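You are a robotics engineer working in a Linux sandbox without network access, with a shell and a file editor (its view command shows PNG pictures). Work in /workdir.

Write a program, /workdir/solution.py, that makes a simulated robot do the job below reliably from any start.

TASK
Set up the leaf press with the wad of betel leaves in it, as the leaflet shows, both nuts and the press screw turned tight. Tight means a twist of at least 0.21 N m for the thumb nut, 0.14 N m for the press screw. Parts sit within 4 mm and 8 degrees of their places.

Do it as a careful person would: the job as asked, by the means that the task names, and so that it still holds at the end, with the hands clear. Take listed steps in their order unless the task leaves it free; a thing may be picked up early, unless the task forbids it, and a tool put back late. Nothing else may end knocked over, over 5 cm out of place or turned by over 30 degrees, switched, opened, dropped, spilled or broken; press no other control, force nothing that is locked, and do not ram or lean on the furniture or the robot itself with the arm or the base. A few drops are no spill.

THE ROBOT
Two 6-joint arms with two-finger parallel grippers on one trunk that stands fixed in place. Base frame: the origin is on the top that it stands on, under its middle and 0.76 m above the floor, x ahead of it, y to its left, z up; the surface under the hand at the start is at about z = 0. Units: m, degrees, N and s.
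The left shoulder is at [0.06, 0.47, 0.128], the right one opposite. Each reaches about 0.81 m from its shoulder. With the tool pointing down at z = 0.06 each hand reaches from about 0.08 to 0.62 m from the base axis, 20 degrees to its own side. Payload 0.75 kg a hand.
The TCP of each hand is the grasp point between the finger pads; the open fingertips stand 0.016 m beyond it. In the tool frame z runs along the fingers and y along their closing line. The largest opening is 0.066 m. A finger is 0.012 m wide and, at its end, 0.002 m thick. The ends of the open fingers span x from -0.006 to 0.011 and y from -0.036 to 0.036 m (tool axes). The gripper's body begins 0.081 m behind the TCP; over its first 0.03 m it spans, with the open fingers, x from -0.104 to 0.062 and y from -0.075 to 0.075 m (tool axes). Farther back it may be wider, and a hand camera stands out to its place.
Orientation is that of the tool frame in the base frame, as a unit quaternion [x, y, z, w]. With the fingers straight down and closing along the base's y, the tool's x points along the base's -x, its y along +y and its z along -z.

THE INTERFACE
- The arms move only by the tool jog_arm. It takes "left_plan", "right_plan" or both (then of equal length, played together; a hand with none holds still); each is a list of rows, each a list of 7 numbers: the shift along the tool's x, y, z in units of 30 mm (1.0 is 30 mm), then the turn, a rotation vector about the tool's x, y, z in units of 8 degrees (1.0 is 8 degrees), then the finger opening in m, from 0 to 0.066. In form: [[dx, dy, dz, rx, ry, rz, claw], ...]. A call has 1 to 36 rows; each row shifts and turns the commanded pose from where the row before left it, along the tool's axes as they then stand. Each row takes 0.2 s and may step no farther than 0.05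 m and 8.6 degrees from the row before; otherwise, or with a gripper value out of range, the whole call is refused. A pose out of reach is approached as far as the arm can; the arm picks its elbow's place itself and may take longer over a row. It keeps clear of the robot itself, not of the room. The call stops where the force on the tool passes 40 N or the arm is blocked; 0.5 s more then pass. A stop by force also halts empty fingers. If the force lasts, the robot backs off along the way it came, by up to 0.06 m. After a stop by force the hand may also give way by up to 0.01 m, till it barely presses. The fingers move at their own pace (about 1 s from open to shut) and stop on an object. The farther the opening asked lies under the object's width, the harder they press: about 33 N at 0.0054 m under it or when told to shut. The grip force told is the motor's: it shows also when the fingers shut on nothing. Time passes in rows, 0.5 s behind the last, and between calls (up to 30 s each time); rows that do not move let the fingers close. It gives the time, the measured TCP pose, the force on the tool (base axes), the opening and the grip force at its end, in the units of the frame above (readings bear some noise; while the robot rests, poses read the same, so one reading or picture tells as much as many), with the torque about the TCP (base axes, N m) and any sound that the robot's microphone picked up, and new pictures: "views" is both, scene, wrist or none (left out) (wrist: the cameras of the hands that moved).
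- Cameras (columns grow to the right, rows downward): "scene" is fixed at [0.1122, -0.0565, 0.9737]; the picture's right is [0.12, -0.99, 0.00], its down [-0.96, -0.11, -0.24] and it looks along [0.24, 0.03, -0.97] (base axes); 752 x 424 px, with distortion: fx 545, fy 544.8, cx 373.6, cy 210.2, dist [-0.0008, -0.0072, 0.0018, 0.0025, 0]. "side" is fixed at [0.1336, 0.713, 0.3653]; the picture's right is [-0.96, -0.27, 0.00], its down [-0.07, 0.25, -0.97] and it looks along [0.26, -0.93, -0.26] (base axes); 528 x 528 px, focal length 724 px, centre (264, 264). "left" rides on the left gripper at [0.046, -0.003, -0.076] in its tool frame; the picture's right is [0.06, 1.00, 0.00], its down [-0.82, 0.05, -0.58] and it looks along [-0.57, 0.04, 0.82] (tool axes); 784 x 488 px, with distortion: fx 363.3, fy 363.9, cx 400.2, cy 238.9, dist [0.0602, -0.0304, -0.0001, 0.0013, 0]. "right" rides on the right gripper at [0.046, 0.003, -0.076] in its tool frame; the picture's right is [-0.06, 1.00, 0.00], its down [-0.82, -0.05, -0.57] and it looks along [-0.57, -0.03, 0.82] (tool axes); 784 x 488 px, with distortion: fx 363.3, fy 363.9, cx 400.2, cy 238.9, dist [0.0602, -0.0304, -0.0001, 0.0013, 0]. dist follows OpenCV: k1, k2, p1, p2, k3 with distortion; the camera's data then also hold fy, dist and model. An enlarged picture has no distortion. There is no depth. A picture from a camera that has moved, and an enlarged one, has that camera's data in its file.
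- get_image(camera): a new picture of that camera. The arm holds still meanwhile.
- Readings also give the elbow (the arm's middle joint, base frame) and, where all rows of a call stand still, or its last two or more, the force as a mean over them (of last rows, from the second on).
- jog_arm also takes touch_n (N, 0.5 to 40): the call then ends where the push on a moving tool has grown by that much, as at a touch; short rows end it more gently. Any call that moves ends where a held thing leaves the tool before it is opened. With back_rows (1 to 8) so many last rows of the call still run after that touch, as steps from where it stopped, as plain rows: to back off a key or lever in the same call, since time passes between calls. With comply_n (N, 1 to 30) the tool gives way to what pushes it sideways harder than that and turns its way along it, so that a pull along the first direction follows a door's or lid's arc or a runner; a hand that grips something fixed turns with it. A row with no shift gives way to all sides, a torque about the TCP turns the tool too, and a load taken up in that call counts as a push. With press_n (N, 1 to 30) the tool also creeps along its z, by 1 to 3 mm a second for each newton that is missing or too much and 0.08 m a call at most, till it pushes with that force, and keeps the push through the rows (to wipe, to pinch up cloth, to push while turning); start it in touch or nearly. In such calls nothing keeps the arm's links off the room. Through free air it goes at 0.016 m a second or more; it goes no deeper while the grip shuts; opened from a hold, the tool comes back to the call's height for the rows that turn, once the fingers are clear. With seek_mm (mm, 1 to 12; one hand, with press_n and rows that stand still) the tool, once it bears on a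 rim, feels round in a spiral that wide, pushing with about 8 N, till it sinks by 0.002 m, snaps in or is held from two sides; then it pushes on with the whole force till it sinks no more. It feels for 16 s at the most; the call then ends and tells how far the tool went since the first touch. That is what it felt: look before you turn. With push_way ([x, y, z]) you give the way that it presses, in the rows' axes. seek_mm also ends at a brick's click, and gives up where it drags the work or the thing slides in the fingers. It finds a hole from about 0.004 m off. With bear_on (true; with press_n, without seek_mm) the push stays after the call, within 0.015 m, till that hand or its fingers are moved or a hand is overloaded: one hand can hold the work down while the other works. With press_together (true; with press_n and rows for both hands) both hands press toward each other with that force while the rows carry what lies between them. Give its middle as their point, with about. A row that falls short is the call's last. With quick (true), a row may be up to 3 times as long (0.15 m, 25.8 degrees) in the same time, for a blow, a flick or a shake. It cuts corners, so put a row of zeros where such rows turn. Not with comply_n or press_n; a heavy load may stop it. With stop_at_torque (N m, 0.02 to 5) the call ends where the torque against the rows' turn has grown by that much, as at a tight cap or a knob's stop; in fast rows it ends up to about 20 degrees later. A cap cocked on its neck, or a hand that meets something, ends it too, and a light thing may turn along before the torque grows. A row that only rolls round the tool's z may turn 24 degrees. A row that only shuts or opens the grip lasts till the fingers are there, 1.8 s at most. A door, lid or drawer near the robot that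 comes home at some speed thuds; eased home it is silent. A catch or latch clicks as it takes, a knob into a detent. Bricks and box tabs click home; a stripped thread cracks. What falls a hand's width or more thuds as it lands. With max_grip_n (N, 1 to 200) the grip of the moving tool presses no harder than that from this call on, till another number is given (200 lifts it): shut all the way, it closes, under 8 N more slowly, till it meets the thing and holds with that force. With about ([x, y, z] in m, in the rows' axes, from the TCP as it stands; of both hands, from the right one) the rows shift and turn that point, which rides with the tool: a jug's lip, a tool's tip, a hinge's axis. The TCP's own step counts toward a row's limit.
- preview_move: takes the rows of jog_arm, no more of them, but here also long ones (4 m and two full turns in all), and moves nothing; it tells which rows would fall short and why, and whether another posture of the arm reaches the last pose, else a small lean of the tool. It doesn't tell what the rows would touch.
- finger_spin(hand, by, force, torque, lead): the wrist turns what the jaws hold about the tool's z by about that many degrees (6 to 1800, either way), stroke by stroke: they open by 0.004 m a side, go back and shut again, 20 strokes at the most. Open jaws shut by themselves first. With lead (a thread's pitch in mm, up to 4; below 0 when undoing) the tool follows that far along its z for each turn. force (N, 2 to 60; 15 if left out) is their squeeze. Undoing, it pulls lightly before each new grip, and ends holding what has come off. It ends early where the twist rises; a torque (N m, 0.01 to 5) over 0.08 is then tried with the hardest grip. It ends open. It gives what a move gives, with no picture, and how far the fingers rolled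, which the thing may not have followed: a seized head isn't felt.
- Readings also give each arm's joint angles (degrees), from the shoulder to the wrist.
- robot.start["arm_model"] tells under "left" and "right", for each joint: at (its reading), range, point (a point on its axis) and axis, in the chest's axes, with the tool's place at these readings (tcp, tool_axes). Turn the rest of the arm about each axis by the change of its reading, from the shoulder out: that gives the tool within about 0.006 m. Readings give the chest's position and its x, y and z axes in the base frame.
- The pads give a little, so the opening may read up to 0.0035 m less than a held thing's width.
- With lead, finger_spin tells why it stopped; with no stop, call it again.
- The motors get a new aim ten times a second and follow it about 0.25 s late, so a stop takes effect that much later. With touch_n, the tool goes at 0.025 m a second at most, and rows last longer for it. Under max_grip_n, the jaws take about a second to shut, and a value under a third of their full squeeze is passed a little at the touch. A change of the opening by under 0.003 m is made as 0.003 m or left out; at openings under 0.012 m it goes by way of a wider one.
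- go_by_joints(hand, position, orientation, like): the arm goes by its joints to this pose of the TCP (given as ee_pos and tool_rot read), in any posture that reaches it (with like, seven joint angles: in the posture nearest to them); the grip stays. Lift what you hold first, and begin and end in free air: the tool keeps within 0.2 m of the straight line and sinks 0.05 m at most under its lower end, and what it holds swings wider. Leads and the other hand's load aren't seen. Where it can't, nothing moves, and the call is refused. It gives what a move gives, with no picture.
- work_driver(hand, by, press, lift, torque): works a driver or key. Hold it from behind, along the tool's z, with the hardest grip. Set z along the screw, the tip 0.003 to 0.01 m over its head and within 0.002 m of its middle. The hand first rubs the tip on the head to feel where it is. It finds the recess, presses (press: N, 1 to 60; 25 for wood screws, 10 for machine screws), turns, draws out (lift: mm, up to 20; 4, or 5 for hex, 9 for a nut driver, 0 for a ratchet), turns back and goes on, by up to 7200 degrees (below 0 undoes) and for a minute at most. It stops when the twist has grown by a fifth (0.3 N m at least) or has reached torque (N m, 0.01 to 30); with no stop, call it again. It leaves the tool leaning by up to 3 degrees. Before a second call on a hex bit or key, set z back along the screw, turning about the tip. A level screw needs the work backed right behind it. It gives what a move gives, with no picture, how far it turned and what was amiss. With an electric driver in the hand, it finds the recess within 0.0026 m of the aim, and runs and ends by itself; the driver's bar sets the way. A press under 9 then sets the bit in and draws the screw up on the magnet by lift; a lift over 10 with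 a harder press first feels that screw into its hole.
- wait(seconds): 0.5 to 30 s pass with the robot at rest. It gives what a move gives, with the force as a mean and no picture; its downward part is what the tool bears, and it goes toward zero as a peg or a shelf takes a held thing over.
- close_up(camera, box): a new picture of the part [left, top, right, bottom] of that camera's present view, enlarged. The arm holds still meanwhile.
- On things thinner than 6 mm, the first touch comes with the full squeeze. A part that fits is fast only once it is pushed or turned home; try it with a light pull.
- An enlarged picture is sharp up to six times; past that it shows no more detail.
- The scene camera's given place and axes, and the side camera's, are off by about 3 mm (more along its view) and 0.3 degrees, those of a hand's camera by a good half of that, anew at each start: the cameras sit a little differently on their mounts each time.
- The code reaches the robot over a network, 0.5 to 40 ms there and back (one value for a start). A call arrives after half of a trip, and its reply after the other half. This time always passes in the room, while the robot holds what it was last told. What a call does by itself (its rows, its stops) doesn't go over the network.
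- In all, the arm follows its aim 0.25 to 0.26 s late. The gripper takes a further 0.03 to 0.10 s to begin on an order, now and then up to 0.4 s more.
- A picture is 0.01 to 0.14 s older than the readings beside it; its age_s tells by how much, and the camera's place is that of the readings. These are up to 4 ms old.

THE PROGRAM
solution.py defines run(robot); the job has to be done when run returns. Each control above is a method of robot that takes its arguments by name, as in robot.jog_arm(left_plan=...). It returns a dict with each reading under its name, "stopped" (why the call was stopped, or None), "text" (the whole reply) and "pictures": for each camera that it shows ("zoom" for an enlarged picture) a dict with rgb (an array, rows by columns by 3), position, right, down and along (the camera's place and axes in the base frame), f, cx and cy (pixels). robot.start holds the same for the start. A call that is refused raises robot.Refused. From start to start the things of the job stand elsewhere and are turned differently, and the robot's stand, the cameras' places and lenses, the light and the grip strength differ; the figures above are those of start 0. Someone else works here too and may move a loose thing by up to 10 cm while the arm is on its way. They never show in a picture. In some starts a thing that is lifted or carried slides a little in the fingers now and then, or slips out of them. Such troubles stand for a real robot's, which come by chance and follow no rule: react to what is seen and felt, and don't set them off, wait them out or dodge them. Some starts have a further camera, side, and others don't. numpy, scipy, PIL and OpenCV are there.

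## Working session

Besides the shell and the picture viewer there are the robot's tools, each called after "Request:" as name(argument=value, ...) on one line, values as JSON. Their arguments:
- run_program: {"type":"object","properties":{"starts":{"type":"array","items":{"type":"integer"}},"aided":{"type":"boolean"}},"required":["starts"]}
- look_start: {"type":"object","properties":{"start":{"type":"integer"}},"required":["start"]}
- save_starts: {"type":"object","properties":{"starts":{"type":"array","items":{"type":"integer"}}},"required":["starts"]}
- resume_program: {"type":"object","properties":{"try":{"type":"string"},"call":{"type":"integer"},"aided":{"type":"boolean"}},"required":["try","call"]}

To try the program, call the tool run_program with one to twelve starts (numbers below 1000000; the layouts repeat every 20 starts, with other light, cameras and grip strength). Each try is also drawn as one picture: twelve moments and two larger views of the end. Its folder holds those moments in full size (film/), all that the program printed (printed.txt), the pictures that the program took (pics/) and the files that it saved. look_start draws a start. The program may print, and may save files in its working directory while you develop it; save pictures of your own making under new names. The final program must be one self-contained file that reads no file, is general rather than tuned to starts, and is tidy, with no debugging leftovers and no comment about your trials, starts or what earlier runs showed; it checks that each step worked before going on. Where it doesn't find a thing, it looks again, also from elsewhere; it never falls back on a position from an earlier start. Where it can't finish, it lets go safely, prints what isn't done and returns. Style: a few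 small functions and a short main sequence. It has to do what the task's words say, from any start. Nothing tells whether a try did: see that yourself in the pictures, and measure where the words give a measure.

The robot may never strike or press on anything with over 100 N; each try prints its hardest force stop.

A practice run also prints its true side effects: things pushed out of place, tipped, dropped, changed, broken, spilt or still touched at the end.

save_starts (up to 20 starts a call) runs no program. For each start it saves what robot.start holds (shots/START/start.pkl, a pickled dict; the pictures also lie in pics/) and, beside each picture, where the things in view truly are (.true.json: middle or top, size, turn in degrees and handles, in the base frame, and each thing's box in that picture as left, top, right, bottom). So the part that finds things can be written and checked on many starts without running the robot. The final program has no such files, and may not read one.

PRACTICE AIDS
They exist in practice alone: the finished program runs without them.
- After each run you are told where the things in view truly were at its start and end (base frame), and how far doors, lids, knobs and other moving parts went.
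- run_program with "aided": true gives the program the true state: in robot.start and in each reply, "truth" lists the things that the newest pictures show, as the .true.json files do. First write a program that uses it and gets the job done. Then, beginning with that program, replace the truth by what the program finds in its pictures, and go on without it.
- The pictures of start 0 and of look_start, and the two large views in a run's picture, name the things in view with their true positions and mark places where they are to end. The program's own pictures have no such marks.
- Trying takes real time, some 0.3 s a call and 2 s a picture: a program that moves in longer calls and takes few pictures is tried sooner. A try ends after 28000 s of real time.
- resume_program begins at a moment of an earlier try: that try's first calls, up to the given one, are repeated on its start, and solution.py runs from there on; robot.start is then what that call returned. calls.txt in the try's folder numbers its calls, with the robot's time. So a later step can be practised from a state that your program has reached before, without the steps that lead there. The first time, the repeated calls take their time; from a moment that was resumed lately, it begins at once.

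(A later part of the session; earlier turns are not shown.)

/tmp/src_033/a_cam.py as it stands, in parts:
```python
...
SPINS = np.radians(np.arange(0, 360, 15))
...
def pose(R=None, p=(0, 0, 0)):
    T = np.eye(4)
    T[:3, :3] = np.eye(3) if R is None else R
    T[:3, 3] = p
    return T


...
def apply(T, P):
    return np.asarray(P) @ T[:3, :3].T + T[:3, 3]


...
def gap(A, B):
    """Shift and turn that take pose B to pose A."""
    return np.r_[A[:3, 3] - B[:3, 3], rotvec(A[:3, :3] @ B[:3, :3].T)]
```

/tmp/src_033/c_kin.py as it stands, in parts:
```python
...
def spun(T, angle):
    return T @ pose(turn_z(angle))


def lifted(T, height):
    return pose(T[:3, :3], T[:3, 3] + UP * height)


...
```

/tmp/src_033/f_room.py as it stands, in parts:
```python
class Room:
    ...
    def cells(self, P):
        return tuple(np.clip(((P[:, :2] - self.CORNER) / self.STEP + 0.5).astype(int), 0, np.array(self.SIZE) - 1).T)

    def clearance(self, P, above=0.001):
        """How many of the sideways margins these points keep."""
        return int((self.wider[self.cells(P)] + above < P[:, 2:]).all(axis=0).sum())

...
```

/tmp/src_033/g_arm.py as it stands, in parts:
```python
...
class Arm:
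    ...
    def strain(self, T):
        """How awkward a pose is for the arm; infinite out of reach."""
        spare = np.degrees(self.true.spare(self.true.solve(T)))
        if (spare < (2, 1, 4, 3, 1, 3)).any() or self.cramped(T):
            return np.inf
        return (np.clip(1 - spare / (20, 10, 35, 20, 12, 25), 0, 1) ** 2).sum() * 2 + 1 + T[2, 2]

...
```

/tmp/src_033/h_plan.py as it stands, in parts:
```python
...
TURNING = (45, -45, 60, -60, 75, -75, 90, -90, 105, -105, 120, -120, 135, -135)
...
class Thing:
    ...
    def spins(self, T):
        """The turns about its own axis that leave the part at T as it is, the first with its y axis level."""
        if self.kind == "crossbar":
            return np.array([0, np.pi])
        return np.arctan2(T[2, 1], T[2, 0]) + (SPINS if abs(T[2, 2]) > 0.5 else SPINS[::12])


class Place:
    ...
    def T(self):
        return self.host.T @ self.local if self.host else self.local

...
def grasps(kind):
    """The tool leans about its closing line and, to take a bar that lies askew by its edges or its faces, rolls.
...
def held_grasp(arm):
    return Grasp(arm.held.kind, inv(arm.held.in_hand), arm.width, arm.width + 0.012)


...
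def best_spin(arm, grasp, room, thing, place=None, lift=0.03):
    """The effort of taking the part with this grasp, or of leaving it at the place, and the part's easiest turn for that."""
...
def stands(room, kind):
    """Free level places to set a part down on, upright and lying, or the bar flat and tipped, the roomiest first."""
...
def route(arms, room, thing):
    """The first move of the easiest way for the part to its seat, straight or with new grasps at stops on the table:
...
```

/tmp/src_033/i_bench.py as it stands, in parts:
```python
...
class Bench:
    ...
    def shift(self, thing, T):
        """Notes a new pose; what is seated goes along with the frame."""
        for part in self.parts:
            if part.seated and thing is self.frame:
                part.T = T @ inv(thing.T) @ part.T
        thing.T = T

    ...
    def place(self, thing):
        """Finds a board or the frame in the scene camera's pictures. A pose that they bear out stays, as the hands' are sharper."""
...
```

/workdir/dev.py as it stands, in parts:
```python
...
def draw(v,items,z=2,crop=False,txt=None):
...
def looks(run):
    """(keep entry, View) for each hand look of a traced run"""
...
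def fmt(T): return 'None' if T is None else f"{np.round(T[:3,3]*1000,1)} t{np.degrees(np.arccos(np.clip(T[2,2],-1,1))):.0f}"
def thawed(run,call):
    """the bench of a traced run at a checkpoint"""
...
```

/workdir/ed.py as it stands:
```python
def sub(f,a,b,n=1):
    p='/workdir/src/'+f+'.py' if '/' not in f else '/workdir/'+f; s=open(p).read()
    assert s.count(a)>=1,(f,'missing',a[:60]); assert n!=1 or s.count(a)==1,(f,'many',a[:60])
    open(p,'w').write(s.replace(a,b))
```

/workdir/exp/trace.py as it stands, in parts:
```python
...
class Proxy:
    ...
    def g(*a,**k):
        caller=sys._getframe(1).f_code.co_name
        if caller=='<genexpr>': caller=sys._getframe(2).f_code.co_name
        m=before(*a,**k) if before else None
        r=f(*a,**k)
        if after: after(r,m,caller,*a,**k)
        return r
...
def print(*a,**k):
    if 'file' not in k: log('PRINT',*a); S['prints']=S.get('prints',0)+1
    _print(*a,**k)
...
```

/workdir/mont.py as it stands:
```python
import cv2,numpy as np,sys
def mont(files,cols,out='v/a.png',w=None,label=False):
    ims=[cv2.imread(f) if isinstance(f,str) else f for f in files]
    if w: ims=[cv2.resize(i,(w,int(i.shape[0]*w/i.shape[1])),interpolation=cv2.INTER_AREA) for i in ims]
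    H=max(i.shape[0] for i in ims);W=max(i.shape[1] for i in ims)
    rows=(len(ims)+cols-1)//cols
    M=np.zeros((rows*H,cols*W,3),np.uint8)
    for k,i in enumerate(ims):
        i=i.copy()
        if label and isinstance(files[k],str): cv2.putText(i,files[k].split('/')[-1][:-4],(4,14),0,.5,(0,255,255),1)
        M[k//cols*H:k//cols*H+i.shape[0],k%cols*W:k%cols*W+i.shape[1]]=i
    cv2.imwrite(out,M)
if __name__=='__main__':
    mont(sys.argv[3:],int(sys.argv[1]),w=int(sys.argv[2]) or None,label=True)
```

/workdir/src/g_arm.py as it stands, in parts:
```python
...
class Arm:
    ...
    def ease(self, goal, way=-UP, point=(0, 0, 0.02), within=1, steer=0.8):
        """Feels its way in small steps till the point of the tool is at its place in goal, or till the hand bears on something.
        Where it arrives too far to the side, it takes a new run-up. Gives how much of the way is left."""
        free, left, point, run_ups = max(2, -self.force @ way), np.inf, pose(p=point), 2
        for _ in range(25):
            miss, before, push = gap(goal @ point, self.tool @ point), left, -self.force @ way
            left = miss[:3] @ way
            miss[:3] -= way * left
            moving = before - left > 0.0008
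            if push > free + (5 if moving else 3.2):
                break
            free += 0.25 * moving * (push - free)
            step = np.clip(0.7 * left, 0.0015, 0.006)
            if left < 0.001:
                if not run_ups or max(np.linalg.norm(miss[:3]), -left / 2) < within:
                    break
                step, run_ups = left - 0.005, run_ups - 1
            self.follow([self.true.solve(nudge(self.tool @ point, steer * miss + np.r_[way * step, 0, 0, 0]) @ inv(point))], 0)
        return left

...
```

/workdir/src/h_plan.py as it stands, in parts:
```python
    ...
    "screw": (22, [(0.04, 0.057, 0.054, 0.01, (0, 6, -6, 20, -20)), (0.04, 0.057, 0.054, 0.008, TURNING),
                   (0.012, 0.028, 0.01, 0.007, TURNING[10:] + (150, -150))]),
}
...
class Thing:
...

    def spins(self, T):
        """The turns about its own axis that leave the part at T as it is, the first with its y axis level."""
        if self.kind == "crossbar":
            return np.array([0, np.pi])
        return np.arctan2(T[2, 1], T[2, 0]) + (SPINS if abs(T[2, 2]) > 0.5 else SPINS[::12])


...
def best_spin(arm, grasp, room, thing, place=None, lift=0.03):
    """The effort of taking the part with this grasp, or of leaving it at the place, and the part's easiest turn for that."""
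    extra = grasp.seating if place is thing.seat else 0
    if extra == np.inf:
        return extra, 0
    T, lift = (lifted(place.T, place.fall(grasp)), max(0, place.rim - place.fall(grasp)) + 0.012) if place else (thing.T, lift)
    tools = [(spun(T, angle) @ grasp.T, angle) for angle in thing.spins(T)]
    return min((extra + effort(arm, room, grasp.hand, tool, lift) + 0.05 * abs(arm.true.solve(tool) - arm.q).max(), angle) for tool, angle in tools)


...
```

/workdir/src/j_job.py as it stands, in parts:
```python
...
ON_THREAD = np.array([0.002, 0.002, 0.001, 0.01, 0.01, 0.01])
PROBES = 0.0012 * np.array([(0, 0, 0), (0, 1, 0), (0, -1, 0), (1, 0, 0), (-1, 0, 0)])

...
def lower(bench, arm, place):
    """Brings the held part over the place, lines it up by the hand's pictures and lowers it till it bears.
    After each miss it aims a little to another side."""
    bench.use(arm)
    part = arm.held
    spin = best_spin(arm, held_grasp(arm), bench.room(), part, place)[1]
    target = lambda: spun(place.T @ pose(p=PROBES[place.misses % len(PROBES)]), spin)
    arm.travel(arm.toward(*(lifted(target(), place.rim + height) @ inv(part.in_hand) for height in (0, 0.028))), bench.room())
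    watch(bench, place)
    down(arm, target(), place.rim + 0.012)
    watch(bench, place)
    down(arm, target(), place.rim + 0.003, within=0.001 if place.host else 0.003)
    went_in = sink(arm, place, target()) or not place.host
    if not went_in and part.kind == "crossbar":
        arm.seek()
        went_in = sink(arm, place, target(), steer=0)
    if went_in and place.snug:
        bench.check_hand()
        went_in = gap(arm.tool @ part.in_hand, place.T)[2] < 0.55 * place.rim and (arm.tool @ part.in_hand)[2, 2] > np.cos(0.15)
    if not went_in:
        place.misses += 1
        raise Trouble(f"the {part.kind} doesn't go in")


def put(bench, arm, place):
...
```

```bash
cd /workdir && cat > t_dbg.py <<'EOF'
# why no route: t_dbg.py RUN ck call
from dev import *
run,ck,call=sys.argv[1],int(sys.argv[2]),int(sys.argv[3])
L={k['call']:(k,g) for k,g in looks(run)}; k,g=L[call]
B,order=thawed(run,ck); part=[p for p in order if not p.seated][0]; kind=part.kind
B.shift(B.frame,pose(B.frame.T[:3,:3],B.frame.T[:3,3]*(1,1,0)))
arm=[a for a in B.arms if a.side==k['side']][0]
if k['held']: arm.held,part.in_hand,part.T,arm.width=part,k['held'][1],None,k['width']
else: part.T=min([T for a,T in k['things'] if a==kind],key=lambda T:np.linalg.norm(T[:3,3]-(part.T if part.T is not None else T)[:3,3]))
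room=B.room(part); print(fmt(part.T))
def why(arm,gr,T,tag):
    out=[]
    for a in part.spins(T):
        tool=spun(T,a)@gr.T; P=apply(tool,gr.hand); d=P[:,2]-room.wider[room.cells(P)][:,0]
        out.append((room.clearance(P)==0,arm.strain(tool),f"{tag} {arm.side[0]} w{gr.width*1000:.0f} lean{gr.lean:.0f} tilt{np.degrees(np.arccos(-tool[2,2])):.0f} clear {room.clearance(P)} {d.min()*1000:.1f} at {np.round(gr.hand[d.argmin()]*1000)} strain {arm.strain(tool):.1f} seat {best_spin(arm,gr,room,part,part.seat)[0]:.1f}",-tool[2,2]))
    return min(out,key=lambda o:(o[1]==np.inf,o[0],-o[3]))
if k['held']:
    gr=held_grasp(arm); print(gr.T,gr.lean)
    for pl in stands(room,kind): print(why(arm,gr,pl.T,fmt(pl.T))[2])
else:
    for gr in grasps(kind):
        for a in B.arms:
            w=why(a,gr,part.T,'')
            if w[1]<np.inf and w[3]>.3: print(w[2])
mont([draw(g(),[(part.shape,part.T)] if part.T is not None else [],z=1.5)],1)
EOF
./py t_dbg.py 033_start72 702 756; ./py t_dbg.py 033_start58 570 583
```

```text
None
[[ 0.50 -0.71 -0.50  0.00]
 [ 0.50  0.70 -0.50  0.00]
 [ 0.71 -0.00  0.71  0.00]
 [ 0.00  0.00  0.00  1.00]] 135.00000000000003
[ 129.00    6.10   21.80] t90 l w10 lean135 tilt60 clear 0 -1001.4 at [-106.00   35.00 -105.00] strain inf seat inf
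[ 99.00 -68.90  21.80] t90 l w10 lean135 tilt60 clear 0 -951.5 at [-106.00  -35.00 -105.00] strain inf seat inf
[ 84.00  81.10  21.80] t90 l w10 lean135 tilt120 clear 0 -148.2 at [  38.00  -42.00 -240.00] strain 2.6 seat inf
[138.10 -15.90  21.80] t90 l w10 lean135 tilt60 clear 0 -4.7 at [-25.00  75.00 -75.00] strain inf seat inf
[108.10 -90.90  21.80] t90 l w10 lean135 tilt60 clear 0 -4.7 at [-25.00  75.00 -75.00] strain inf seat inf
[ 93.10  59.10  21.80] t90 l w10 lean135 tilt60 clear 0 -978.7 at [ -98.00    9.00 -105.00] strain inf seat inf
[160.00 -24.90  21.80] t90 l w10 lean135 tilt60 clear 0 -13.0 at [-25.00  75.00 -75.00] strain inf seat inf
[130.00 -99.90  21.80] t90 l w10 lean135 tilt60 clear 0 -13.0 at [-25.00  75.00 -75.00] strain inf seat inf
[ 115.00   50.10   21.80] t90 l w10 lean135 tilt60 clear 0 -4.7 at [-25.00  75.00 -75.00] strain inf seat inf
[181.90 -15.90  21.80] t90 l w10 lean135 tilt60 clear 0 -119.5 at [  -8.00   75.00 -112.00] strain inf seat inf
[151.90 -90.90  21.80] t90 l w10 lean135 tilt60 clear 0 -13.0 at [-25.00  75.00 -75.00] strain inf seat inf
[ 136.90   59.10   21.80] t90 l w10 lean135 tilt60 clear 0 -63.4 at [ -38.00   42.00 -180.00] strain 0.5 seat inf
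[ 191.00    6.10   21.80] t90 l w10 lean135 tilt60 clear 0 -129.4 at [-106.00   35.00 -105.00] strain 0.5 seat inf
[161.00 -68.90  21.80] t90 l w10 lean135 tilt60 clear 0 -101.6 at [ -90.00   35.00 -145.00] strain 0.5 seat inf
[ 146.00   81.10   21.80] t90 l w10 lean135 tilt60 clear 0 -127.1 at [-106.00   35.00 -137.00] strain 0.5 seat inf
[ 181.90   28.00   21.80] t90 l w10 lean135 tilt60 clear 0 -63.7 at [-106.00  -35.00 -137.00] strain 0.5 seat inf
[151.90 -47.00  21.80] t90 l w10 lean135 tilt60 clear 0 -4.7 at [-25.00  75.00 -75.00] strain 0.5 seat inf
[ 136.90  103.00   21.80] t90 l w10 lean135 tilt60 clear 0 -9.7 at [-106.00   35.00 -105.00] strain 0.8 seat inf
[ 160.00   37.10   21.80] t90 l w10 lean135 tilt60 clear 0 -4.7 at [-25.00  75.00 -75.00] strain 0.5 seat inf
[130.00 -37.90  21.80] t90 l w10 lean135 tilt120 clear 0 -148.2 at [  38.00  -42.00 -240.00] strain 2.6 seat inf
[ 115.00  112.10   21.80] t90 l w10 lean135 tilt60 clear 0 -4.7 at [-25.00  75.00 -75.00] strain 0.7 seat inf
[ 138.10   28.00   21.80] t90 l w10 lean135 tilt60 clear 0 -1004.7 at [-25.00  75.00 -75.00] strain inf seat inf
[108.10 -47.00  21.80] t90 l w10 lean135 tilt60 clear 0 -1001.4 at [-106.00   35.00 -105.00] strain inf seat inf
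[  93.10  103.00   21.80] t90 l w10 lean135 tilt60 clear 0 -4.7 at [-25.00  75.00 -75.00] strain inf seat inf
[231.80 -93.30  12.90] t81
 l w40 lean20 tilt61 clear 0 -102.1 at [ 18.00 -33.00 -28.00] strain 0.5 seat 3.0
 l w40 lean20 tilt61 clear 0 -108.8 at [-17.00  32.00 -25.00] strain 0.5 seat 0.1
 l w40 lean45 tilt36 clear 0 -82.2 at [ 18.00 -33.00 -32.00] strain 0.2 seat 2.4
 l w40 lean45 tilt36 clear 0 -91.1 at [-17.00  32.00 -25.00] strain 0.2 seat 1.6
 r w40 lean45 tilt36 clear 0 -91.1 at [-17.00  32.00 -25.00] strain 1.5 seat 1.7
 l w40 lean60 tilt21 clear 0 -63.8 at [ 21.00 -34.00 -44.00] strain 0.1 seat 0.6
 l w40 lean60 tilt21 clear 0 -76.2 at [-20.00  33.00 -32.00] strain 0.1 seat 5.0
 r w40 lean60 tilt21 clear 0 -76.2 at [-20.00  33.00 -32.00] strain 0.1 seat 5.0
 l w40 lean75 tilt6 clear 0 -42.1 at [ 33.00 -14.00 -74.00] strain 0.0 seat 0.8
 l w40 lean75 tilt6 clear 0 -40.9 at [-25.00  13.00 -75.00] strain 0.0 seat 8.3
 r w40 lean75 tilt6 clear 0 -40.9 at [-25.00  13.00 -75.00] strain 0.0 seat 8.3
 l w40 lean90 tilt9 clear 0 -32.5 at [ 48.00 -14.00 -74.00] strain 0.3 seat 1.1
 l w40 lean90 tilt9 clear 0 -19.2 at [-25.00  13.00 -75.00] strain 0.1 seat 11.5
 r w40 lean90 tilt9 clear 0 -19.2 at [-25.00  13.00 -75.00] strain 0.0 seat 11.5
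 r w40 lean105 tilt24 clear 0 -3.3 at [  6.00  32.00  17.00] strain 0.1 seat inf
```

View /workdir/v/a.png

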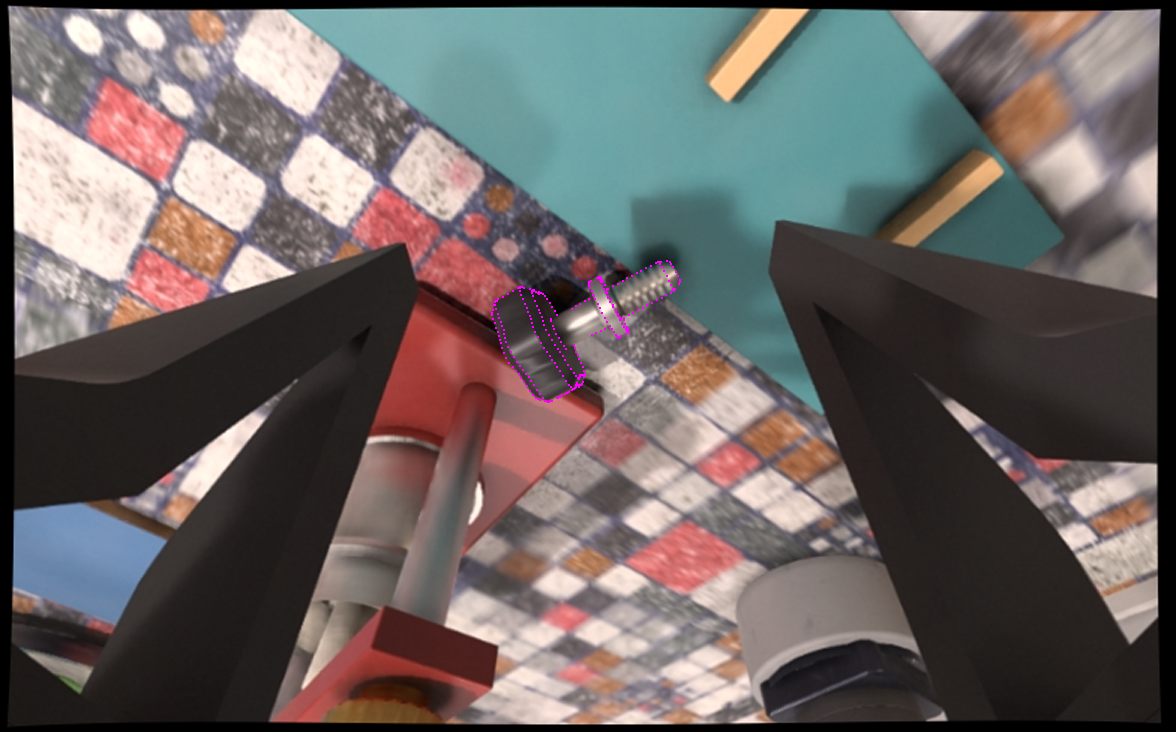

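```bash
cd /workdir && cat > /tmp/e.py <<'EOF'
from ed import sub
sub('h_plan','''    def spins(self, T):
        """The turns about its own axis that leave the part at T as it is, the first with its y axis level."""
        if self.kind == "crossbar":
            return np.array([0, np.pi])
        return np.arctan2(T[2, 1], T[2, 0]) + (SPINS if abs(T[2, 2]) > 0.5 else SPINS[::12])
''','''    def spins(self, T, grasp, sway):
        """Turns about its own axis that leave the part at T as it is. Where it lies, they keep the fingers level, within sway steps."""
        if self.kind == "crossbar":
            return np.array([0, np.pi])
        steps = np.arange(24) if abs(T[2, 2]) > 0.5 else np.add.outer((0, 12), np.arange(-sway, sway + 1)).ravel()
        return np.arctan2(T[2, 1], T[2, 0]) + np.arctan2(grasp.T[0, 1], grasp.T[1, 1]) + SPINS[steps]
''')
sub('h_plan','''for angle in thing.spins(T)]''','''for angle in thing.spins(T, grasp, 0 if place else 2)]''')
sub('h_plan','''                   (0.012, 0.028, 0.01, 0.007, TURNING[10:] + (150, -150))]),''','''                   (0.012, 0.028, 0.01, 0.007, TURNING[10:] + (150, -150)), (0.012, 0.026, 0.036, 0.0045, TURNING[6:])]),''')
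sub('g_arm','''        for _ in range(25):
            miss, before, push''','''        for count in range(25):
            miss, before, push''')
sub('g_arm','''            if push > free + (5 if moving else 3.2):
''','''            if count == 1 and moving and not self.held:
                free = max(free, push)
            if push > free + (5 if moving else 3.2):
''')
sub('j_job','''PROBES = 0.0012 * np.array([(0, 0, 0), (0, 1, 0),''','''PROBES = 0.0012 * np.array([(0, 0, 0), (0, 0, 0), (0, 1, 0),''')
sub('j_job','''    After each miss it aims a little to another side."""''','''    A nut that misses has felt how high its stud truly is. After further misses it aims a little to each side."""''')
sub('j_job','''        place.misses += 1
''','''        place.misses += 1
        if part.kind == "nut":
            bench.shift(bench.frame, lifted(bench.frame.T, np.clip(gap(arm.tool @ part.in_hand, place.T)[2] - place.rim, -0.002, 0.002)))
''')
s=open('/workdir/t_dbg.py').read().replace("part.spins(T)","part.spins(T,gr,2)").replace("if w[1]<np.inf and w[3]>.3: print(w[2])","if a.side=='right' and gr.lean>80: print(w[2])")
s+='''
a,gr,pl=route(B.arms,room,part); print(a.side,gr.width,gr.lean,fmt(pl.T))
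'''
open('/workdir/t_dbg.py','w').write(s)
EOF
./py /tmp/e.py; ./py t_dbg.py 033_start72 702 756 | tail -4; ./py t_dbg.py 033_start58 570 583
```

```text
[ 138.10   28.00   21.80] t90 l w10 lean135 tilt47 clear 2 9.0 at [ -3.00 -14.00  17.00] strain 0.3 seat inf
[108.10 -47.00  21.80] t90 l w10 lean135 tilt45 clear 0 -974.5 at [-106.00    9.00 -105.00] strain inf seat inf
[  93.10  103.00   21.80] t90 l w10 lean135 tilt45 clear 4 12.0 at [ -3.00 -11.00  17.00] strain 0.3 seat inf
left 0.0104 135.00000000000003 [ 136.90   59.10   21.80] t90
[231.80 -93.30  12.90] t81
 r w40 lean90 tilt18 clear 0 -19.7 at [ 28.00 -40.00 -67.00] strain 0.6 seat 1.1
 r w40 lean90 tilt9 clear 0 -19.2 at [-25.00  13.00 -75.00] strain 0.0 seat 11.5
 r w40 lean105 tilt28 clear 2 3.9 at [-3.00 32.00 17.00] strain 0.1 seat inf
 r w40 lean105 tilt28 clear 3 3.7 at [ 10.00 -32.00  17.00] strain 0.1 seat inf
 r w40 lean120 tilt42 clear 3 3.7 at [-3.00 32.00 17.00] strain 0.3 seat inf
 r w40 lean120 tilt42 clear 3 3.4 at [ 10.00 -32.00  17.00] strain 0.3 seat inf
 r w40 lean135 tilt56 clear 0 -19.8 at [-106.00   -9.00 -105.00] strain 0.9 seat inf
 r w40 lean135 tilt56 clear 3 3.1 at [ 10.00  28.00  17.00] strain 0.4 seat inf
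 r w12 lean120 tilt42 clear 0 -4.5 at [ -4.00 -18.00  13.00] strain 1.3 seat inf
 r w12 lean120 tilt42 clear 0 -6.5 at [ 10.00 -17.00  17.00] strain 0.3 seat inf
 r w12 lean135 tilt56 clear 0 -15.6 at [-106.00  -35.00 -105.00] strain 1.5 seat inf
 r w12 lean135 tilt56 clear 0 -6.3 at [ 10.00 -17.00  17.00] strain 0.5 seat inf
 r w12 lean150 tilt70 clear 0 -54.1 at [-106.00   35.00 -105.00] strain 1.4 seat inf
 r w12 lean150 tilt70 clear 0 -27.8 at [ 64.00   7.00 -74.00] strain 2.1 seat inf
 r w12 lean90 tilt18 clear 1 9.2 at [-3.00 16.00 17.00] strain 0.4 seat 1.9
 r w12 lean90 tilt9 clear 4 2.6 at [ -57.00   18.00 -105.00] strain 0.0 seat 12.3
 r w12 lean105 tilt28 clear 3 8.1 at [ -3.00 -16.00  17.00] strain 0.3 seat inf
 r w12 lean105 tilt24 clear 4 11.8 at [ 10.00  13.00  17.00] strain 0.1 seat inf
 r w12 lean120 tilt42 clear 4 7.4 at [ -3.00 -16.00  17.00] strain 1.4 seat inf
 r w12 lean120 tilt42 clear 4 7.1 at [ 10.00 -16.00  17.00] strain 0.3 seat inf
 r w12 lean135 tilt56 clear 0 -11.0 at [ -98.00  -35.00 -105.00] strain 1.1 seat inf
 r w12 lean135 tilt56 clear 4 4.3 at [ 12.00 -22.00   2.00] strain 0.4 seat inf
right 0.012 90.0 [ 244.60   56.10  117.00] t0
```

```bash
cd /workdir && wc -l src/* && cat build.sh && cat src/a_cam.py src/b_map.py src/c_kin.py
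```

```text
  109 src/a_cam.py
  114 src/b_map.py
   52 src/c_kin.py
  116 src/d_shape.py
   42 src/e_parts.py
  220 src/f_find.py
   76 src/f_fit.py
   52 src/f_room.py
  243 src/g_arm.py
  179 src/h_plan.py
  225 src/i_bench.py
  262 src/j_job.py
 1690 total
#!/bin/bash
# usage: build.sh main.py  -> solution.py
cd /workdir; for f in src/[a-y]_*.py "$@"; do cat $f; echo; echo; done > solution.py; python3 -m py_compile solution.py
import copy
import functools

import numpy as np
import cv2
from scipy.optimize import least_squares
from scipy.spatial.transform import Rotation

UP = np.array([0.0, 0.0, 1.0])
SPINS = np.radians(np.arange(0, 360, 15))


def unit(v):
    v = np.asarray(v, float)
    return v / np.linalg.norm(v, axis=-1, keepdims=True)


def rot(v):
    return cv2.Rodrigues(np.asarray(v, float))[0]


def rotvec(R):
    return Rotation.from_matrix(R).as_rotvec()


def pose(R=None, p=(0, 0, 0)):
    T = np.eye(4)
    T[:3, :3] = np.eye(3) if R is None else R
    T[:3, 3] = p
    return T


def inv(T):
    return pose(T[:3, :3].T, -T[:3, :3].T @ T[:3, 3])


def apply(T, P):
    return np.asarray(P) @ T[:3, :3].T + T[:3, 3]


def nudge(T, x):
    return pose(rot(x[3:6]) @ T[:3, :3], T[:3, 3] + x[:3])


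def near(spot, reach):
    return lambda P: np.linalg.norm(P[..., :2] - spot[:2], axis=-1) < reach


def blur(img, sigma):
    return cv2.GaussianBlur(img, (0, 0), sigma)


def disc(r):
    return cv2.getStructuringElement(cv2.MORPH_ELLIPSE, (2 * r + 1, 2 * r + 1))


def grey_of(rgb):
    """The colour that a grey of middle brightness has in this picture."""
    c = np.log(blur(rgb.astype(np.float32), 1.5)[::4, ::4].reshape(-1, 3) + 8)
    c = c[c[:, 1] > np.percentile(c[:, 1], 35)]
    tint = c - c[:, 1:2]
    middle = np.median(tint, axis=0)
    for width in (0.15, 0.1, 0.07, 0.07):
        middle = np.average(tint, axis=0, weights=np.exp(-0.5 * ((tint - middle) ** 2).sum(axis=1) / width ** 2) + 1e-9)
    return np.exp(middle + np.percentile(c[:, 1], 35))


class View:
    """A picture without distortion, and the camera's pose T."""

    def __init__(self, pic, white=None):
        self.K = np.array([[pic["f"], 0, pic["cx"]], [0, pic.get("fy", pic["f"]), pic["cy"]], [0, 0, 1.0]])
        self.rgb = np.ascontiguousarray(pic["rgb"])
        self.free = np.full(self.rgb.shape[:2], 255, np.uint8)
        if "dist" in pic:
            self.rgb, self.free = (cv2.undistort(a, self.K, np.asarray(pic["dist"], float)) for a in (self.rgb, self.free))
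        self.free = cv2.erode(self.free, disc(3), borderValue=0)
        axes = np.array([pic["right"], pic["down"], pic["along"]], float).T
        self.T = self.told = pose(Rotation.from_matrix(axes).as_matrix(), pic["position"])
        self.white = grey_of(self.rgb) if white is None else white
        self.slopes = self.greens = None

    @property
    def eye(self):
        return self.T[:3, 3]

    def shows(self, point, border=0):
        uv = self.project(point)
        return bool(np.all(uv > border) and np.all(uv < np.array(self.free.shape[::-1]) - border))

    def project(self, P, T=None):
        q = apply(inv(self.T if T is None else T), P)
        return (q[..., :2] / np.maximum(q[..., 2:], 1e-3)) * self.K[[0, 1], [0, 1]] + self.K[:2, 2]

    def cover(self, P, margin, T=None):
        """Takes the convex outline of these points out of the usable part of the picture."""
        hull = cv2.convexHull(np.clip(self.project(P, T), -9000, 9000).astype(np.int32))
        cv2.fillConvexPoly(self.free, hull, 0)
        cv2.polylines(self.free, [hull], True, 0, max(1, int(2 * margin)))

    def ortho(self, img, corner, size, step, z=0.0, T=None):
        Ti = inv(self.T if T is None else T)
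        plane = np.array([[step, 0, corner[0]], [0, step, corner[1]], [0, 0, z], [0, 0, 1]])
        return cv2.warpPerspective(img, self.K @ Ti[:3] @ plane, size, flags=cv2.INTER_LINEAR | cv2.WARP_INVERSE_MAP)


def gap(A, B):
    """Shift and turn that take pose B to pose A."""
    return np.r_[A[:3, 3] - B[:3, 3], rotvec(A[:3, :3] @ B[:3, :3].T)]
def pattern(rgb, ok, fine, wide):
    """Band-passed brightness with even contrast, blind to light, colour cast and what is not ok."""
    w = ok.astype(np.float32)
    g = np.log(rgb.astype(np.float32).mean(axis=2) + 12)
    mean = lambda a, s: blur(a * w, s) / (blur(w, s) + 1e-4)
    band = (mean(g, fine) - mean(g, wide)) * w
    energy = np.sqrt(mean(band * band, 2 * wide))
    return band / (energy + 0.03), energy


def peak(score):
    """Place (column, row) and height of the highest score, between pixels; None if it lies on the border."""
    _, top, _, (u, v) = cv2.minMaxLoc(score)
    if not (0 < u < score.shape[1] - 1 and 0 < v < score.shape[0] - 1):
        return None
    s = score[v - 1:v + 2, u - 1:u + 2].astype(float)
    g = np.array([s[1, 2] - s[1, 0], s[2, 1] - s[0, 1]]) / 2
    xy = (s[2, 2] + s[0, 0] - s[0, 2] - s[2, 0]) / 4
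    H = np.array([[s[1, 0] + s[1, 2] - 2 * top, xy], [xy, s[0, 1] + s[2, 1] - 2 * top]])
    sharp = np.linalg.eigvalsh(-H)
    if sharp[0] < 0.12 * sharp[1] or sharp[1] <= 0:
        return None
    return np.array([u, v]) - np.clip(np.linalg.solve(H, g), -1, 1), top


class Cloth:
    """The table top as the scene camera shows it; a hand camera finds its true pose on this pattern."""
    CORNER, SIZE, STEP = (-0.06, -0.56), (780, 1120), 0.001

    def __init__(self, views, things):
        total, weight = 0, 1e-6
        for view in views:
            w = (cv2.erode(self.flat(view, view.free), disc(1)) == 255) * view.K[0, 0] ** 6
            total, weight = total + self.flat(view, view.rgb) * w[..., None], weight + w
        self.rgb = (total / weight[..., None]).astype(np.uint8)
        self.ok = weight > 1
        bare = copy.copy(views[0])
        bare.free = bare.free.copy()
        for thing in things:
            for piece in thing.shape.pieces:
                bare.cover(apply(thing.T, piece), 2)
        plain, empty = self.plain(), self.flat(bare, bare.free) == 255
        self.dishes = np.argwhere(plain & empty)[:, ::-1] * self.STEP + self.CORNER
        self.ok &= empty & (cv2.dilate(cv2.morphologyEx(plain, cv2.MORPH_CLOSE, disc(20)), disc(10)) == 0)
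        small = cv2.resize(self.rgb, None, fx=0.5, fy=0.5, interpolation=cv2.INTER_AREA)
        self.layers = {1: (pattern(self.rgb, self.ok, 1.0, 4)[0], self.ok),
                       2: (pattern(small, self.ok[::2, ::2], 1.0, 6)[0], self.ok[::2, ::2])}

    def plain(self):
        """Where large things without the pattern lie: boards, plates, the leaflet, the arms."""
        rough = pattern(self.rgb, self.ok, 0.8, 2)[1]
        calm = cv2.morphologyEx((rough < 0.3 * np.median(rough[self.ok])).astype(np.uint8), cv2.MORPH_OPEN, disc(2))
        mask = np.zeros_like(calm)
        for outline in cv2.findContours(calm, cv2.RETR_EXTERNAL, cv2.CHAIN_APPROX_SIMPLE)[0]:
            if cv2.contourArea(outline) > 500:
                cv2.drawContours(mask, [outline], -1, 1, -1)
        return mask

    def flat(self, view, img):
        return view.ortho(img, self.CORNER, self.SIZE, self.STEP)

    def matches(self, view, T, level, half, reach, least):
        """Pairs of a point on the table and the pixel that shows it."""
        ref, ref_ok = self.layers[level]
        step = self.STEP * level
        corner = np.array(self.CORNER) + (level - 1) * self.STEP / 2
        soft = blur(view.rgb, max(0.3, 0.4 * step * view.K[0, 0] / T[2, 3] * 0.8))
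        img = view.ortho(soft, corner, ref.shape[::-1], step, T=T)
        ok = view.ortho(view.free, corner, ref.shape[::-1], step, T=T) == 255
        v, u = np.mgrid[:ref.shape[0], :ref.shape[1]]
        dx, dy = corner[0] + u * step - T[0, 3], corner[1] + v * step - T[1, 3]
        ok &= (np.hypot(dx, dy) < 2.2 * T[2, 3]) & (dx * T[0, 2] + dy * T[1, 2] > T[2, 3] * T[2, 2])
        cur, energy = pattern(img, ok, 1.0, 2 + 2 * level)
        full = cv2.blur((ok & ref_ok if reach < 8 else ok).astype(np.float32), (2 * half + 1,) * 2) > (0.97 if level == 1 else 0.75)
        use = full & (energy > 0.035)
        apart = max(half // 2, int(np.sqrt(use.sum() / 260)))
        m, points, pixels = half + reach, [], []
        for r, c in zip(*np.nonzero(use & (u % apart == 0) & (v % apart == 0))):
            if m <= r < ref.shape[0] - m and m <= c < ref.shape[1] - m:
                found = peak(cv2.matchTemplate(ref[r - m:r + m + 1, c - m:c + m + 1],
                                               cur[r - half:r + half + 1, c - half:c + half + 1], cv2.TM_CCOEFF_NORMED))
                if found and found[1] > least:
                    points.append([*(corner + (found[0] - reach + (c, r)) * step), 0])
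                    pixels.append([*(corner + np.array([c, r]) * step), 0])
        return np.reshape(points, (-1, 3)), view.project(np.reshape(pixels, (-1, 3)), T)

    def turn_to_fit(self, view, guess):
        """Pairs of points and pixels that agree on one turn of the camera, from a guess that may be some degrees off."""
        P, uv = self.matches(view, guess, 2, 10, int(np.clip(120 * guess[2, 3], 16, 32)), 0.45)
        rays = unit(np.c_[(uv - view.K[:2, 2]) / view.K[[0, 1], [0, 1]], np.ones(len(uv))]) @ guess[:3, :3].T
        aims, best = unit(P - guess[:3, 3]), []
        for pair in np.random.default_rng(0).integers(len(P), size=(150, 2)) if len(P) else ():
            if rays[pair[0]] @ rays[pair[1]] < 0.995:
                turn = Rotation.align_vectors(aims[pair], rays[pair])[0]
                agree = np.flatnonzero(np.linalg.norm(turn.apply(rays) - aims, axis=1) < 0.025)
                if len(agree) > len(best) and turn.magnitude() < 0.25:
                    best = agree
        return P[best], uv[best]

    def locate(self, view, guess, rough):
        """The camera's true pose, its covariance and the number of spots that bear it out; None if lost."""
        stages = [(0.002, 2, 8, 6), (0.001, 1, 11, 4)] * rough + [(0.0005, 1, 11, 3), (0.0002, 0, 0, 0)]
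        x, (P, uv) = np.zeros(6), self.turn_to_fit(view, guess) if rough else self.matches(view, guess, 1, 11, 6, 0.6)
        for noise, level, half, reach in stages:
            if len(P) < 6:
                return None
            scale = view.K[0, 0] * noise / np.linalg.norm(P - guess[:3, 3], axis=1)[:, None]
            miss = lambda x: np.r_[((view.project(P, nudge(guess, x)) - uv) / scale).ravel(), x[:3] / 0.012, x[3:] / 0.15]
            result = least_squares(miss, x, loss="cauchy", x_scale=0.01)
            x = result.x
            if level:
                P, uv = self.matches(view, nudge(guess, x), level, half, reach, 0.6)
        good = (np.linalg.norm(result.fun[:-6].reshape(-1, 2), axis=1) < 2.5).sum()
        return (nudge(guess, x), 9 * np.linalg.inv(result.jac.T @ result.jac), good) if good >= 10 else None
def turn_z(a):
    return np.array([[np.cos(a), -np.sin(a), 0], [np.sin(a), np.cos(a), 0], [0, 0, 1]])


def turn_y(a):
    return np.array([[np.cos(a), 0, np.sin(a)], [0, 1, 0], [-np.sin(a), 0, np.cos(a)]])


def spun(T, angle):
    return T @ pose(turn_z(angle))


def lifted(T, height):
    return pose(T[:3, :3], T[:3, 3] + UP * height)


def backed(T, distance):
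    return T @ pose(p=(0, 0, -distance))


class Linkage:
    """The arm's kinematics in radians, with the elbow up and the wrist bent one way.
    errors: of the six joints' zeros, of the shoulder's place and tilt, and of the hand's place on the wrist."""
    UPPER, FORE, HAND = np.array([0.0595, 0, 0.3]), 0.3, 0.1997
    KINK = np.arctan2(UPPER[0], UPPER[2])
    LIMITS = np.radians([[-170, -100, 14, -165, 12, -168], [170, 68, 170, 165, 123, 168]])

    def __init__(self, shoulder, errors=np.zeros(14)):
        self.shoulder, self.errors = shoulder, errors
        self.base = pose(rot([*errors[9:11], 0]), shoulder + errors[6:9])
        self.hand = errors[11:] + UP * self.HAND

    def forward(self, q):
        q = q + self.errors[:6]
        waist = turn_z(q[0])
        fore = waist @ turn_y(q[1] + q[2]) @ turn_z(q[3])
        R = fore @ turn_y(q[4]) @ turn_z(q[5])
        return self.base @ pose(R, waist @ turn_y(q[1]) @ self.UPPER + fore[:, 2] * self.FORE + R @ self.hand)

    def solve(self, T):
        """Joint angles for this pose; where it is too far, those of the stretched arm."""
        T = inv(self.base) @ T
        w, upper = T[:3, 3] - T[:3, :3] @ self.hand, np.linalg.norm(self.UPPER)
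        bend = np.arccos(min(1, max(-1, (w @ w - upper ** 2 - self.FORE ** 2) / (2 * upper * self.FORE))))
        lean = np.arctan2(np.hypot(*w[:2]), w[2]) - np.arctan2(self.FORE * np.sin(bend), upper + self.FORE * np.cos(bend))
        q = [np.arctan2(w[1], w[0]), lean - self.KINK, bend + self.KINK]
        M = (turn_z(q[0]) @ turn_y(q[1] + q[2])).T @ T[:3, :3]
        return np.array(q + [np.arctan2(M[1, 2], M[0, 2]), np.arctan2(np.hypot(*M[:2, 2]), M[2, 2]), np.arctan2(M[2, 1], -M[2, 0])]) - self.errors[:6]

    def spare(self, q):
        """How far each joint is from its nearer limit."""
        return np.minimum(q - self.LIMITS[0], self.LIMITS[1] - q)
```

```bash
cd /workdir && cat src/d_shape.py src/e_parts.py
```

```text
BOX_EDGES = [np.roll(np.diag([1, a, b]), axis, axis=1) for axis in range(3) for a in (1, -1) for b in (1, -1)]


class Shape:
    """Turned pieces (x of the axis, outline of (radius, z) points) and boxes (lowest corner, highest corner), in mm.
    From the height lobed on, a piece has six lobes. Of a soft shape, and of a well rounded box, only the outline shows."""

    def __init__(self, turned, boxes=(), rounding=0.5, lobed=np.inf, soft=False):
        self.rounding, self.lobed, self.soft = rounding / 1000, lobed / 1000, soft
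        self.turned = [(x / 1000, np.array(outline, float) / 1000) for x, outline in turned]
        self.boxes = np.array(boxes, float).reshape(-1, 2, 3) / 1000
        self.tables = []
        for _, outline in self.turned:
            table = np.zeros((1200, 200), np.uint8)
            cv2.fillPoly(table, [np.round((outline + (0, 0.1)) * 4000).astype(np.int32)], 1)
            self.tables.append(cv2.erode(table, disc(1)) > 0)
        self.skin, self.pieces = np.vstack(self.surfaces(0.001)), self.surfaces(0.006)
        self.points = np.vstack(self.pieces)
        self.middle = UP * self.points[:, 2].max() / 2

    def swell(self, angle, z):
        return 1 + 0.072 * np.cos(6 * angle) * (z >= self.lobed)

    def ring(self, x, r, z, angles):
        r = r * self.swell(angles, z)
        return np.c_[x + r * np.cos(angles), r * np.sin(angles), z + 0 * angles]

    def surfaces(self, spacing):
        """Points all over each piece."""
        pieces = []
        for x, outline in self.turned:
            a = np.linspace(0, 2 * np.pi, 8 + int(2 * np.pi * outline[:, 0].max() / spacing))
            steps = np.vstack([outline[:1]] + [between(p, q, spacing) for p, q in zip(outline, outline[1:])])
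            pieces.append(np.vstack([self.ring(x, r, z, a) for r, z in steps]))
        return pieces + [frustum((*lo[:2], *hi[:2], lo[2]), (*lo[:2], *hi[:2], hi[2]), spacing) for lo, hi in self.boxes]

    def inside(self, P):
        row = np.clip((P[..., 2] + 0.1) * 4000 + 0.5, 0, 1199).astype(int)
        hit = np.zeros(P.shape[:-1], bool)
        for (x, _), table in zip(self.turned, self.tables):
            r = np.hypot(P[..., 0] - x, P[..., 1])
            if self.lobed < np.inf:
                r /= self.swell(np.arctan2(P[..., 1], P[..., 0]), P[..., 2])
            hit |= table[row, np.minimum(r * 4000 + 0.5, 199).astype(int)]
        for lo, hi in self.boxes:
            hit |= np.square(P - np.clip(P, lo + self.rounding, hi - self.rounding)).sum(axis=-1) < (self.rounding - 3e-4) ** 2
        return hit

    def hides(self, P, eye, reach=0.09):
        steps = 0.0008 + reach * np.linspace(0, 1, 48) ** 1.6
        return self.inside(P[:, None] + unit(eye - P)[:, None] * steps[:, None]).any(axis=1)

    def facing(self, x, low, high, angles, eye):
        """Above zero where the band between two points of an outline faces the eye."""
        at, on = (self.ring(x, *(low + high) / 2, angles + step) for step in (0, 0.001))
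        return (np.cross(on - at, self.ring(x, *high, angles) - at) * (eye - at)).sum(axis=1)

    def edges(self, eye, spacing):
        """Points on the edges and outlines that the eye sees, and their tangents."""
        points, tangents, lines = [], [], []
        for x, outline in self.turned:
            for i in np.flatnonzero(outline[:, 0] > 0):
                a = np.linspace(0, 2 * np.pi, max(12, int(2 * np.pi * outline[i, 0] / spacing)), endpoint=False)
                if self.soft:
                    a = a[self.facing(x, *outline[i - 1:i + 1], a, eye) * self.facing(x, *outline[i:i + 2], a, eye) < 0]
                points.append(self.ring(x, *outline[i], a))
                tangents.append(unit(self.ring(x, *outline[i], a + 0.001) - points[-1]))
            for low, high in zip(outline, outline[1:]):
                if high[1] - low[1] > 0.003 and low[0] > 0:
                    a = np.linspace(0, 2 * np.pi, 49)
                    f = self.facing(x, low, high, a, eye)
                    i = np.flatnonzero(f[:-1] * f[1:] < 0)
                    a = a[i] + a[1] * f[i] / (f[i] - f[i + 1])
                    lines += zip(self.ring(x, *low, a), self.ring(x, *high, a))
        for lo, hi in self.boxes:
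            half = (hi - lo) / 2 - self.rounding
            for along, a, b in BOX_EDGES:
                at = (lo + hi) / 2 + half * (a + b)
                u, v = (eye - at) @ a, (eye - at) @ b
                if u * v < 0 or (u > 0 and self.rounding < 0.002):
                    at += self.rounding * unit(abs(v) * a + abs(u) * b if u * v < 0 else a + b)
                    lines.append((at - half * along, at + half * along))
        for a, b in np.array(lines):
            n = max(1, int(np.linalg.norm(b - a) / spacing))
            points.append(a + (b - a) * ((np.arange(n) + 0.5) / n)[:, None])
            tangents.append(np.tile(unit(b - a), (n, 1)))
        points, tangents = np.vstack(points), np.vstack(tangents)
        seen = ~self.hides(points, eye)
        return points[seen], tangents[seen]


class Detail:
    """The edges of a shape close around one point of it."""
    lobed = np.inf

    def __init__(self, shape, middle):
        self.shape, self.middle = shape, middle

    def edges(self, eye, spacing):
        points, tangents = self.shape.edges(eye, spacing / 2)
        close = np.linalg.norm(points - self.middle, axis=1) < 0.016
        return points[close], tangents[close]


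def between(a, b, spacing):
    a, b = np.asarray(a, float), np.asarray(b, float)
    return np.linspace(a, b, 2 + int(np.abs(b - a).max() / spacing))


def frustum(first, last, spacing):
    """Points on the body between two level rectangles, each given as (x0, y0, x1, y1, z)."""
    points, layers = [], between(first, last, spacing)
    for i, (x0, y0, x1, y1, z) in enumerate(layers):
        grid = np.stack(np.meshgrid(between(x0, x1, spacing), between(y0, y1, spacing), z), axis=-1)[:, :, 0]
        points += [grid.reshape(-1, 3)] if i in (0, len(layers) - 1) else [grid[0], grid[-1], grid[:, 0], grid[:, -1]]
    return np.vstack(points)
POST_X = 62.0
BOARD = ((-160, -52.5, 0), (160, 52.5, 8))
POST = [(0, 16), (7.2, 16), (7.2, 118), (4, 118), (4, 141.7), (2.8, 143), (0, 143)]
SHAPES = {
    "blue board": Shape([], [BOARD]),
    "teal board": Shape([(75, [(13, 8), (13, 34), (6.5, 34)])], [BOARD] + [((x - 4, -48, 8), (x + 4, -8, 18)) for x in (-30, -110)]),
    "frame": Shape([(0, [(34, 16), (34, 22.5), (31, 22.5), (31, 16)]), (POST_X, POST), (-POST_X, POST)], [((-85, -48, 3), (85, 48, 16))], 4.5),
    "beaker": Shape([(0, [(0, 0), (27.5, 0), (29, 1.5), (29, 52), (27.3, 51.2), (27.3, 2), (0, 2)])]),
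    "basket": Shape([(0, [(0, 0), (22, 0), (24.3, 3), (24.3, 30), (31, 30), (31, 33), (24.3, 33), (24.3, 49), (22.1, 47), (22.1, 2), (0, 2)])]),
    "wad": Shape([(0, [(0, 0), (14.6, 0), (15.6, 4), (15.6, 12), (14.8, 17.7), (0, 17.7)])], soft=True),
    "piston": Shape([(0, [(0, 0), (19, 0), (20.4, 1), (20.4, 8.8), (8, 12), (8, 44.3), (0, 44.3)])]),
    "crossbar": Shape([(0, [(12, 11), (12, 14), (7.6, 14)]), (POST_X, [(4.8, 11)]), (-POST_X, [(4.8, 11)])], [((-80, -15, 0.5), (80, 15, 11))], 1),
    "nut": Shape([(0, [(4.2, 0), (8, 0), (8, 5.8), (13.65, 5.8), (13.02, 14), (4.2, 14)])]),
    "screw": Shape([(0, [(0, 0), (4, 0), (5.8, 3.5), (5.8, 24), (11, 24), (11, 28), (6, 28), (6, 46), (17.6, 46), (20.35, 49), (20.35, 59),
                         (17.6, 62), (0, 62)])], lobed=46),
}


class Fingers:
    """The outlines of the two finger ends in the tool frame."""
    LINES = np.array([[(7.5, 0, 16.9), (-0.7, 0, 16.9)], [(-1.7, 0, 16.9), (-16.7, 4.1, -25)], [(8.5, 4.2, 14), (14.6, 15.8, -15)]]) / 1000
    WEDGE = np.array([(-1.7, 0, 17), (8.5, 0, 17), (8.5, 3, 17), (-21, 5, -36), (19, 5, -36), (19, 24, -36), (-21, 24, -36)]) / 1000
    ROOT = np.array([(x, y, z) for x in (-22, 30) for y in (5, 26) for z in (-42, -66)]) / 1000
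    lobed, middle = np.inf, np.zeros(3)

    def __init__(self, opening):
        self.both = lambda P: [(P + (0, opening / 2, 0)) * (1, side, 1) for side in (1, -1)]

    def edges(self, eye, spacing):
        lines = np.vstack(self.both(self.LINES))
        a, b = np.repeat(lines, 14, axis=0).transpose(1, 0, 2)
        return a + (b - a) * np.tile(np.linspace(0.1, 1, 14), len(lines))[:, None], unit(b - a)


FINGER = np.vstack([frustum((-3, 0, 9.5, 3, 17), (-21, 5, 19, 24, -36), 4), frustum((-21, 5, 19, 24, -36), (-22, 5, 30, 26, -75), 8)]) / 1000
BODY = np.vstack([frustum((x0, -y, x1, y, z0), (x0, -y, x1, y, z1), 9) for x0, x1, y, z0, z1 in
                  ((-25, 25, 75, -75, -112), (25, 64, 14, -74, -102), (-106, -25, 35, -105, -145), (-38, 38, 42, -112, -240))]) / 1000


def hand_points(opening):
    finger = FINGER + (0, opening / 2, 0)
    return np.vstack([finger, finger * (1, -1, 1), BODY])
```

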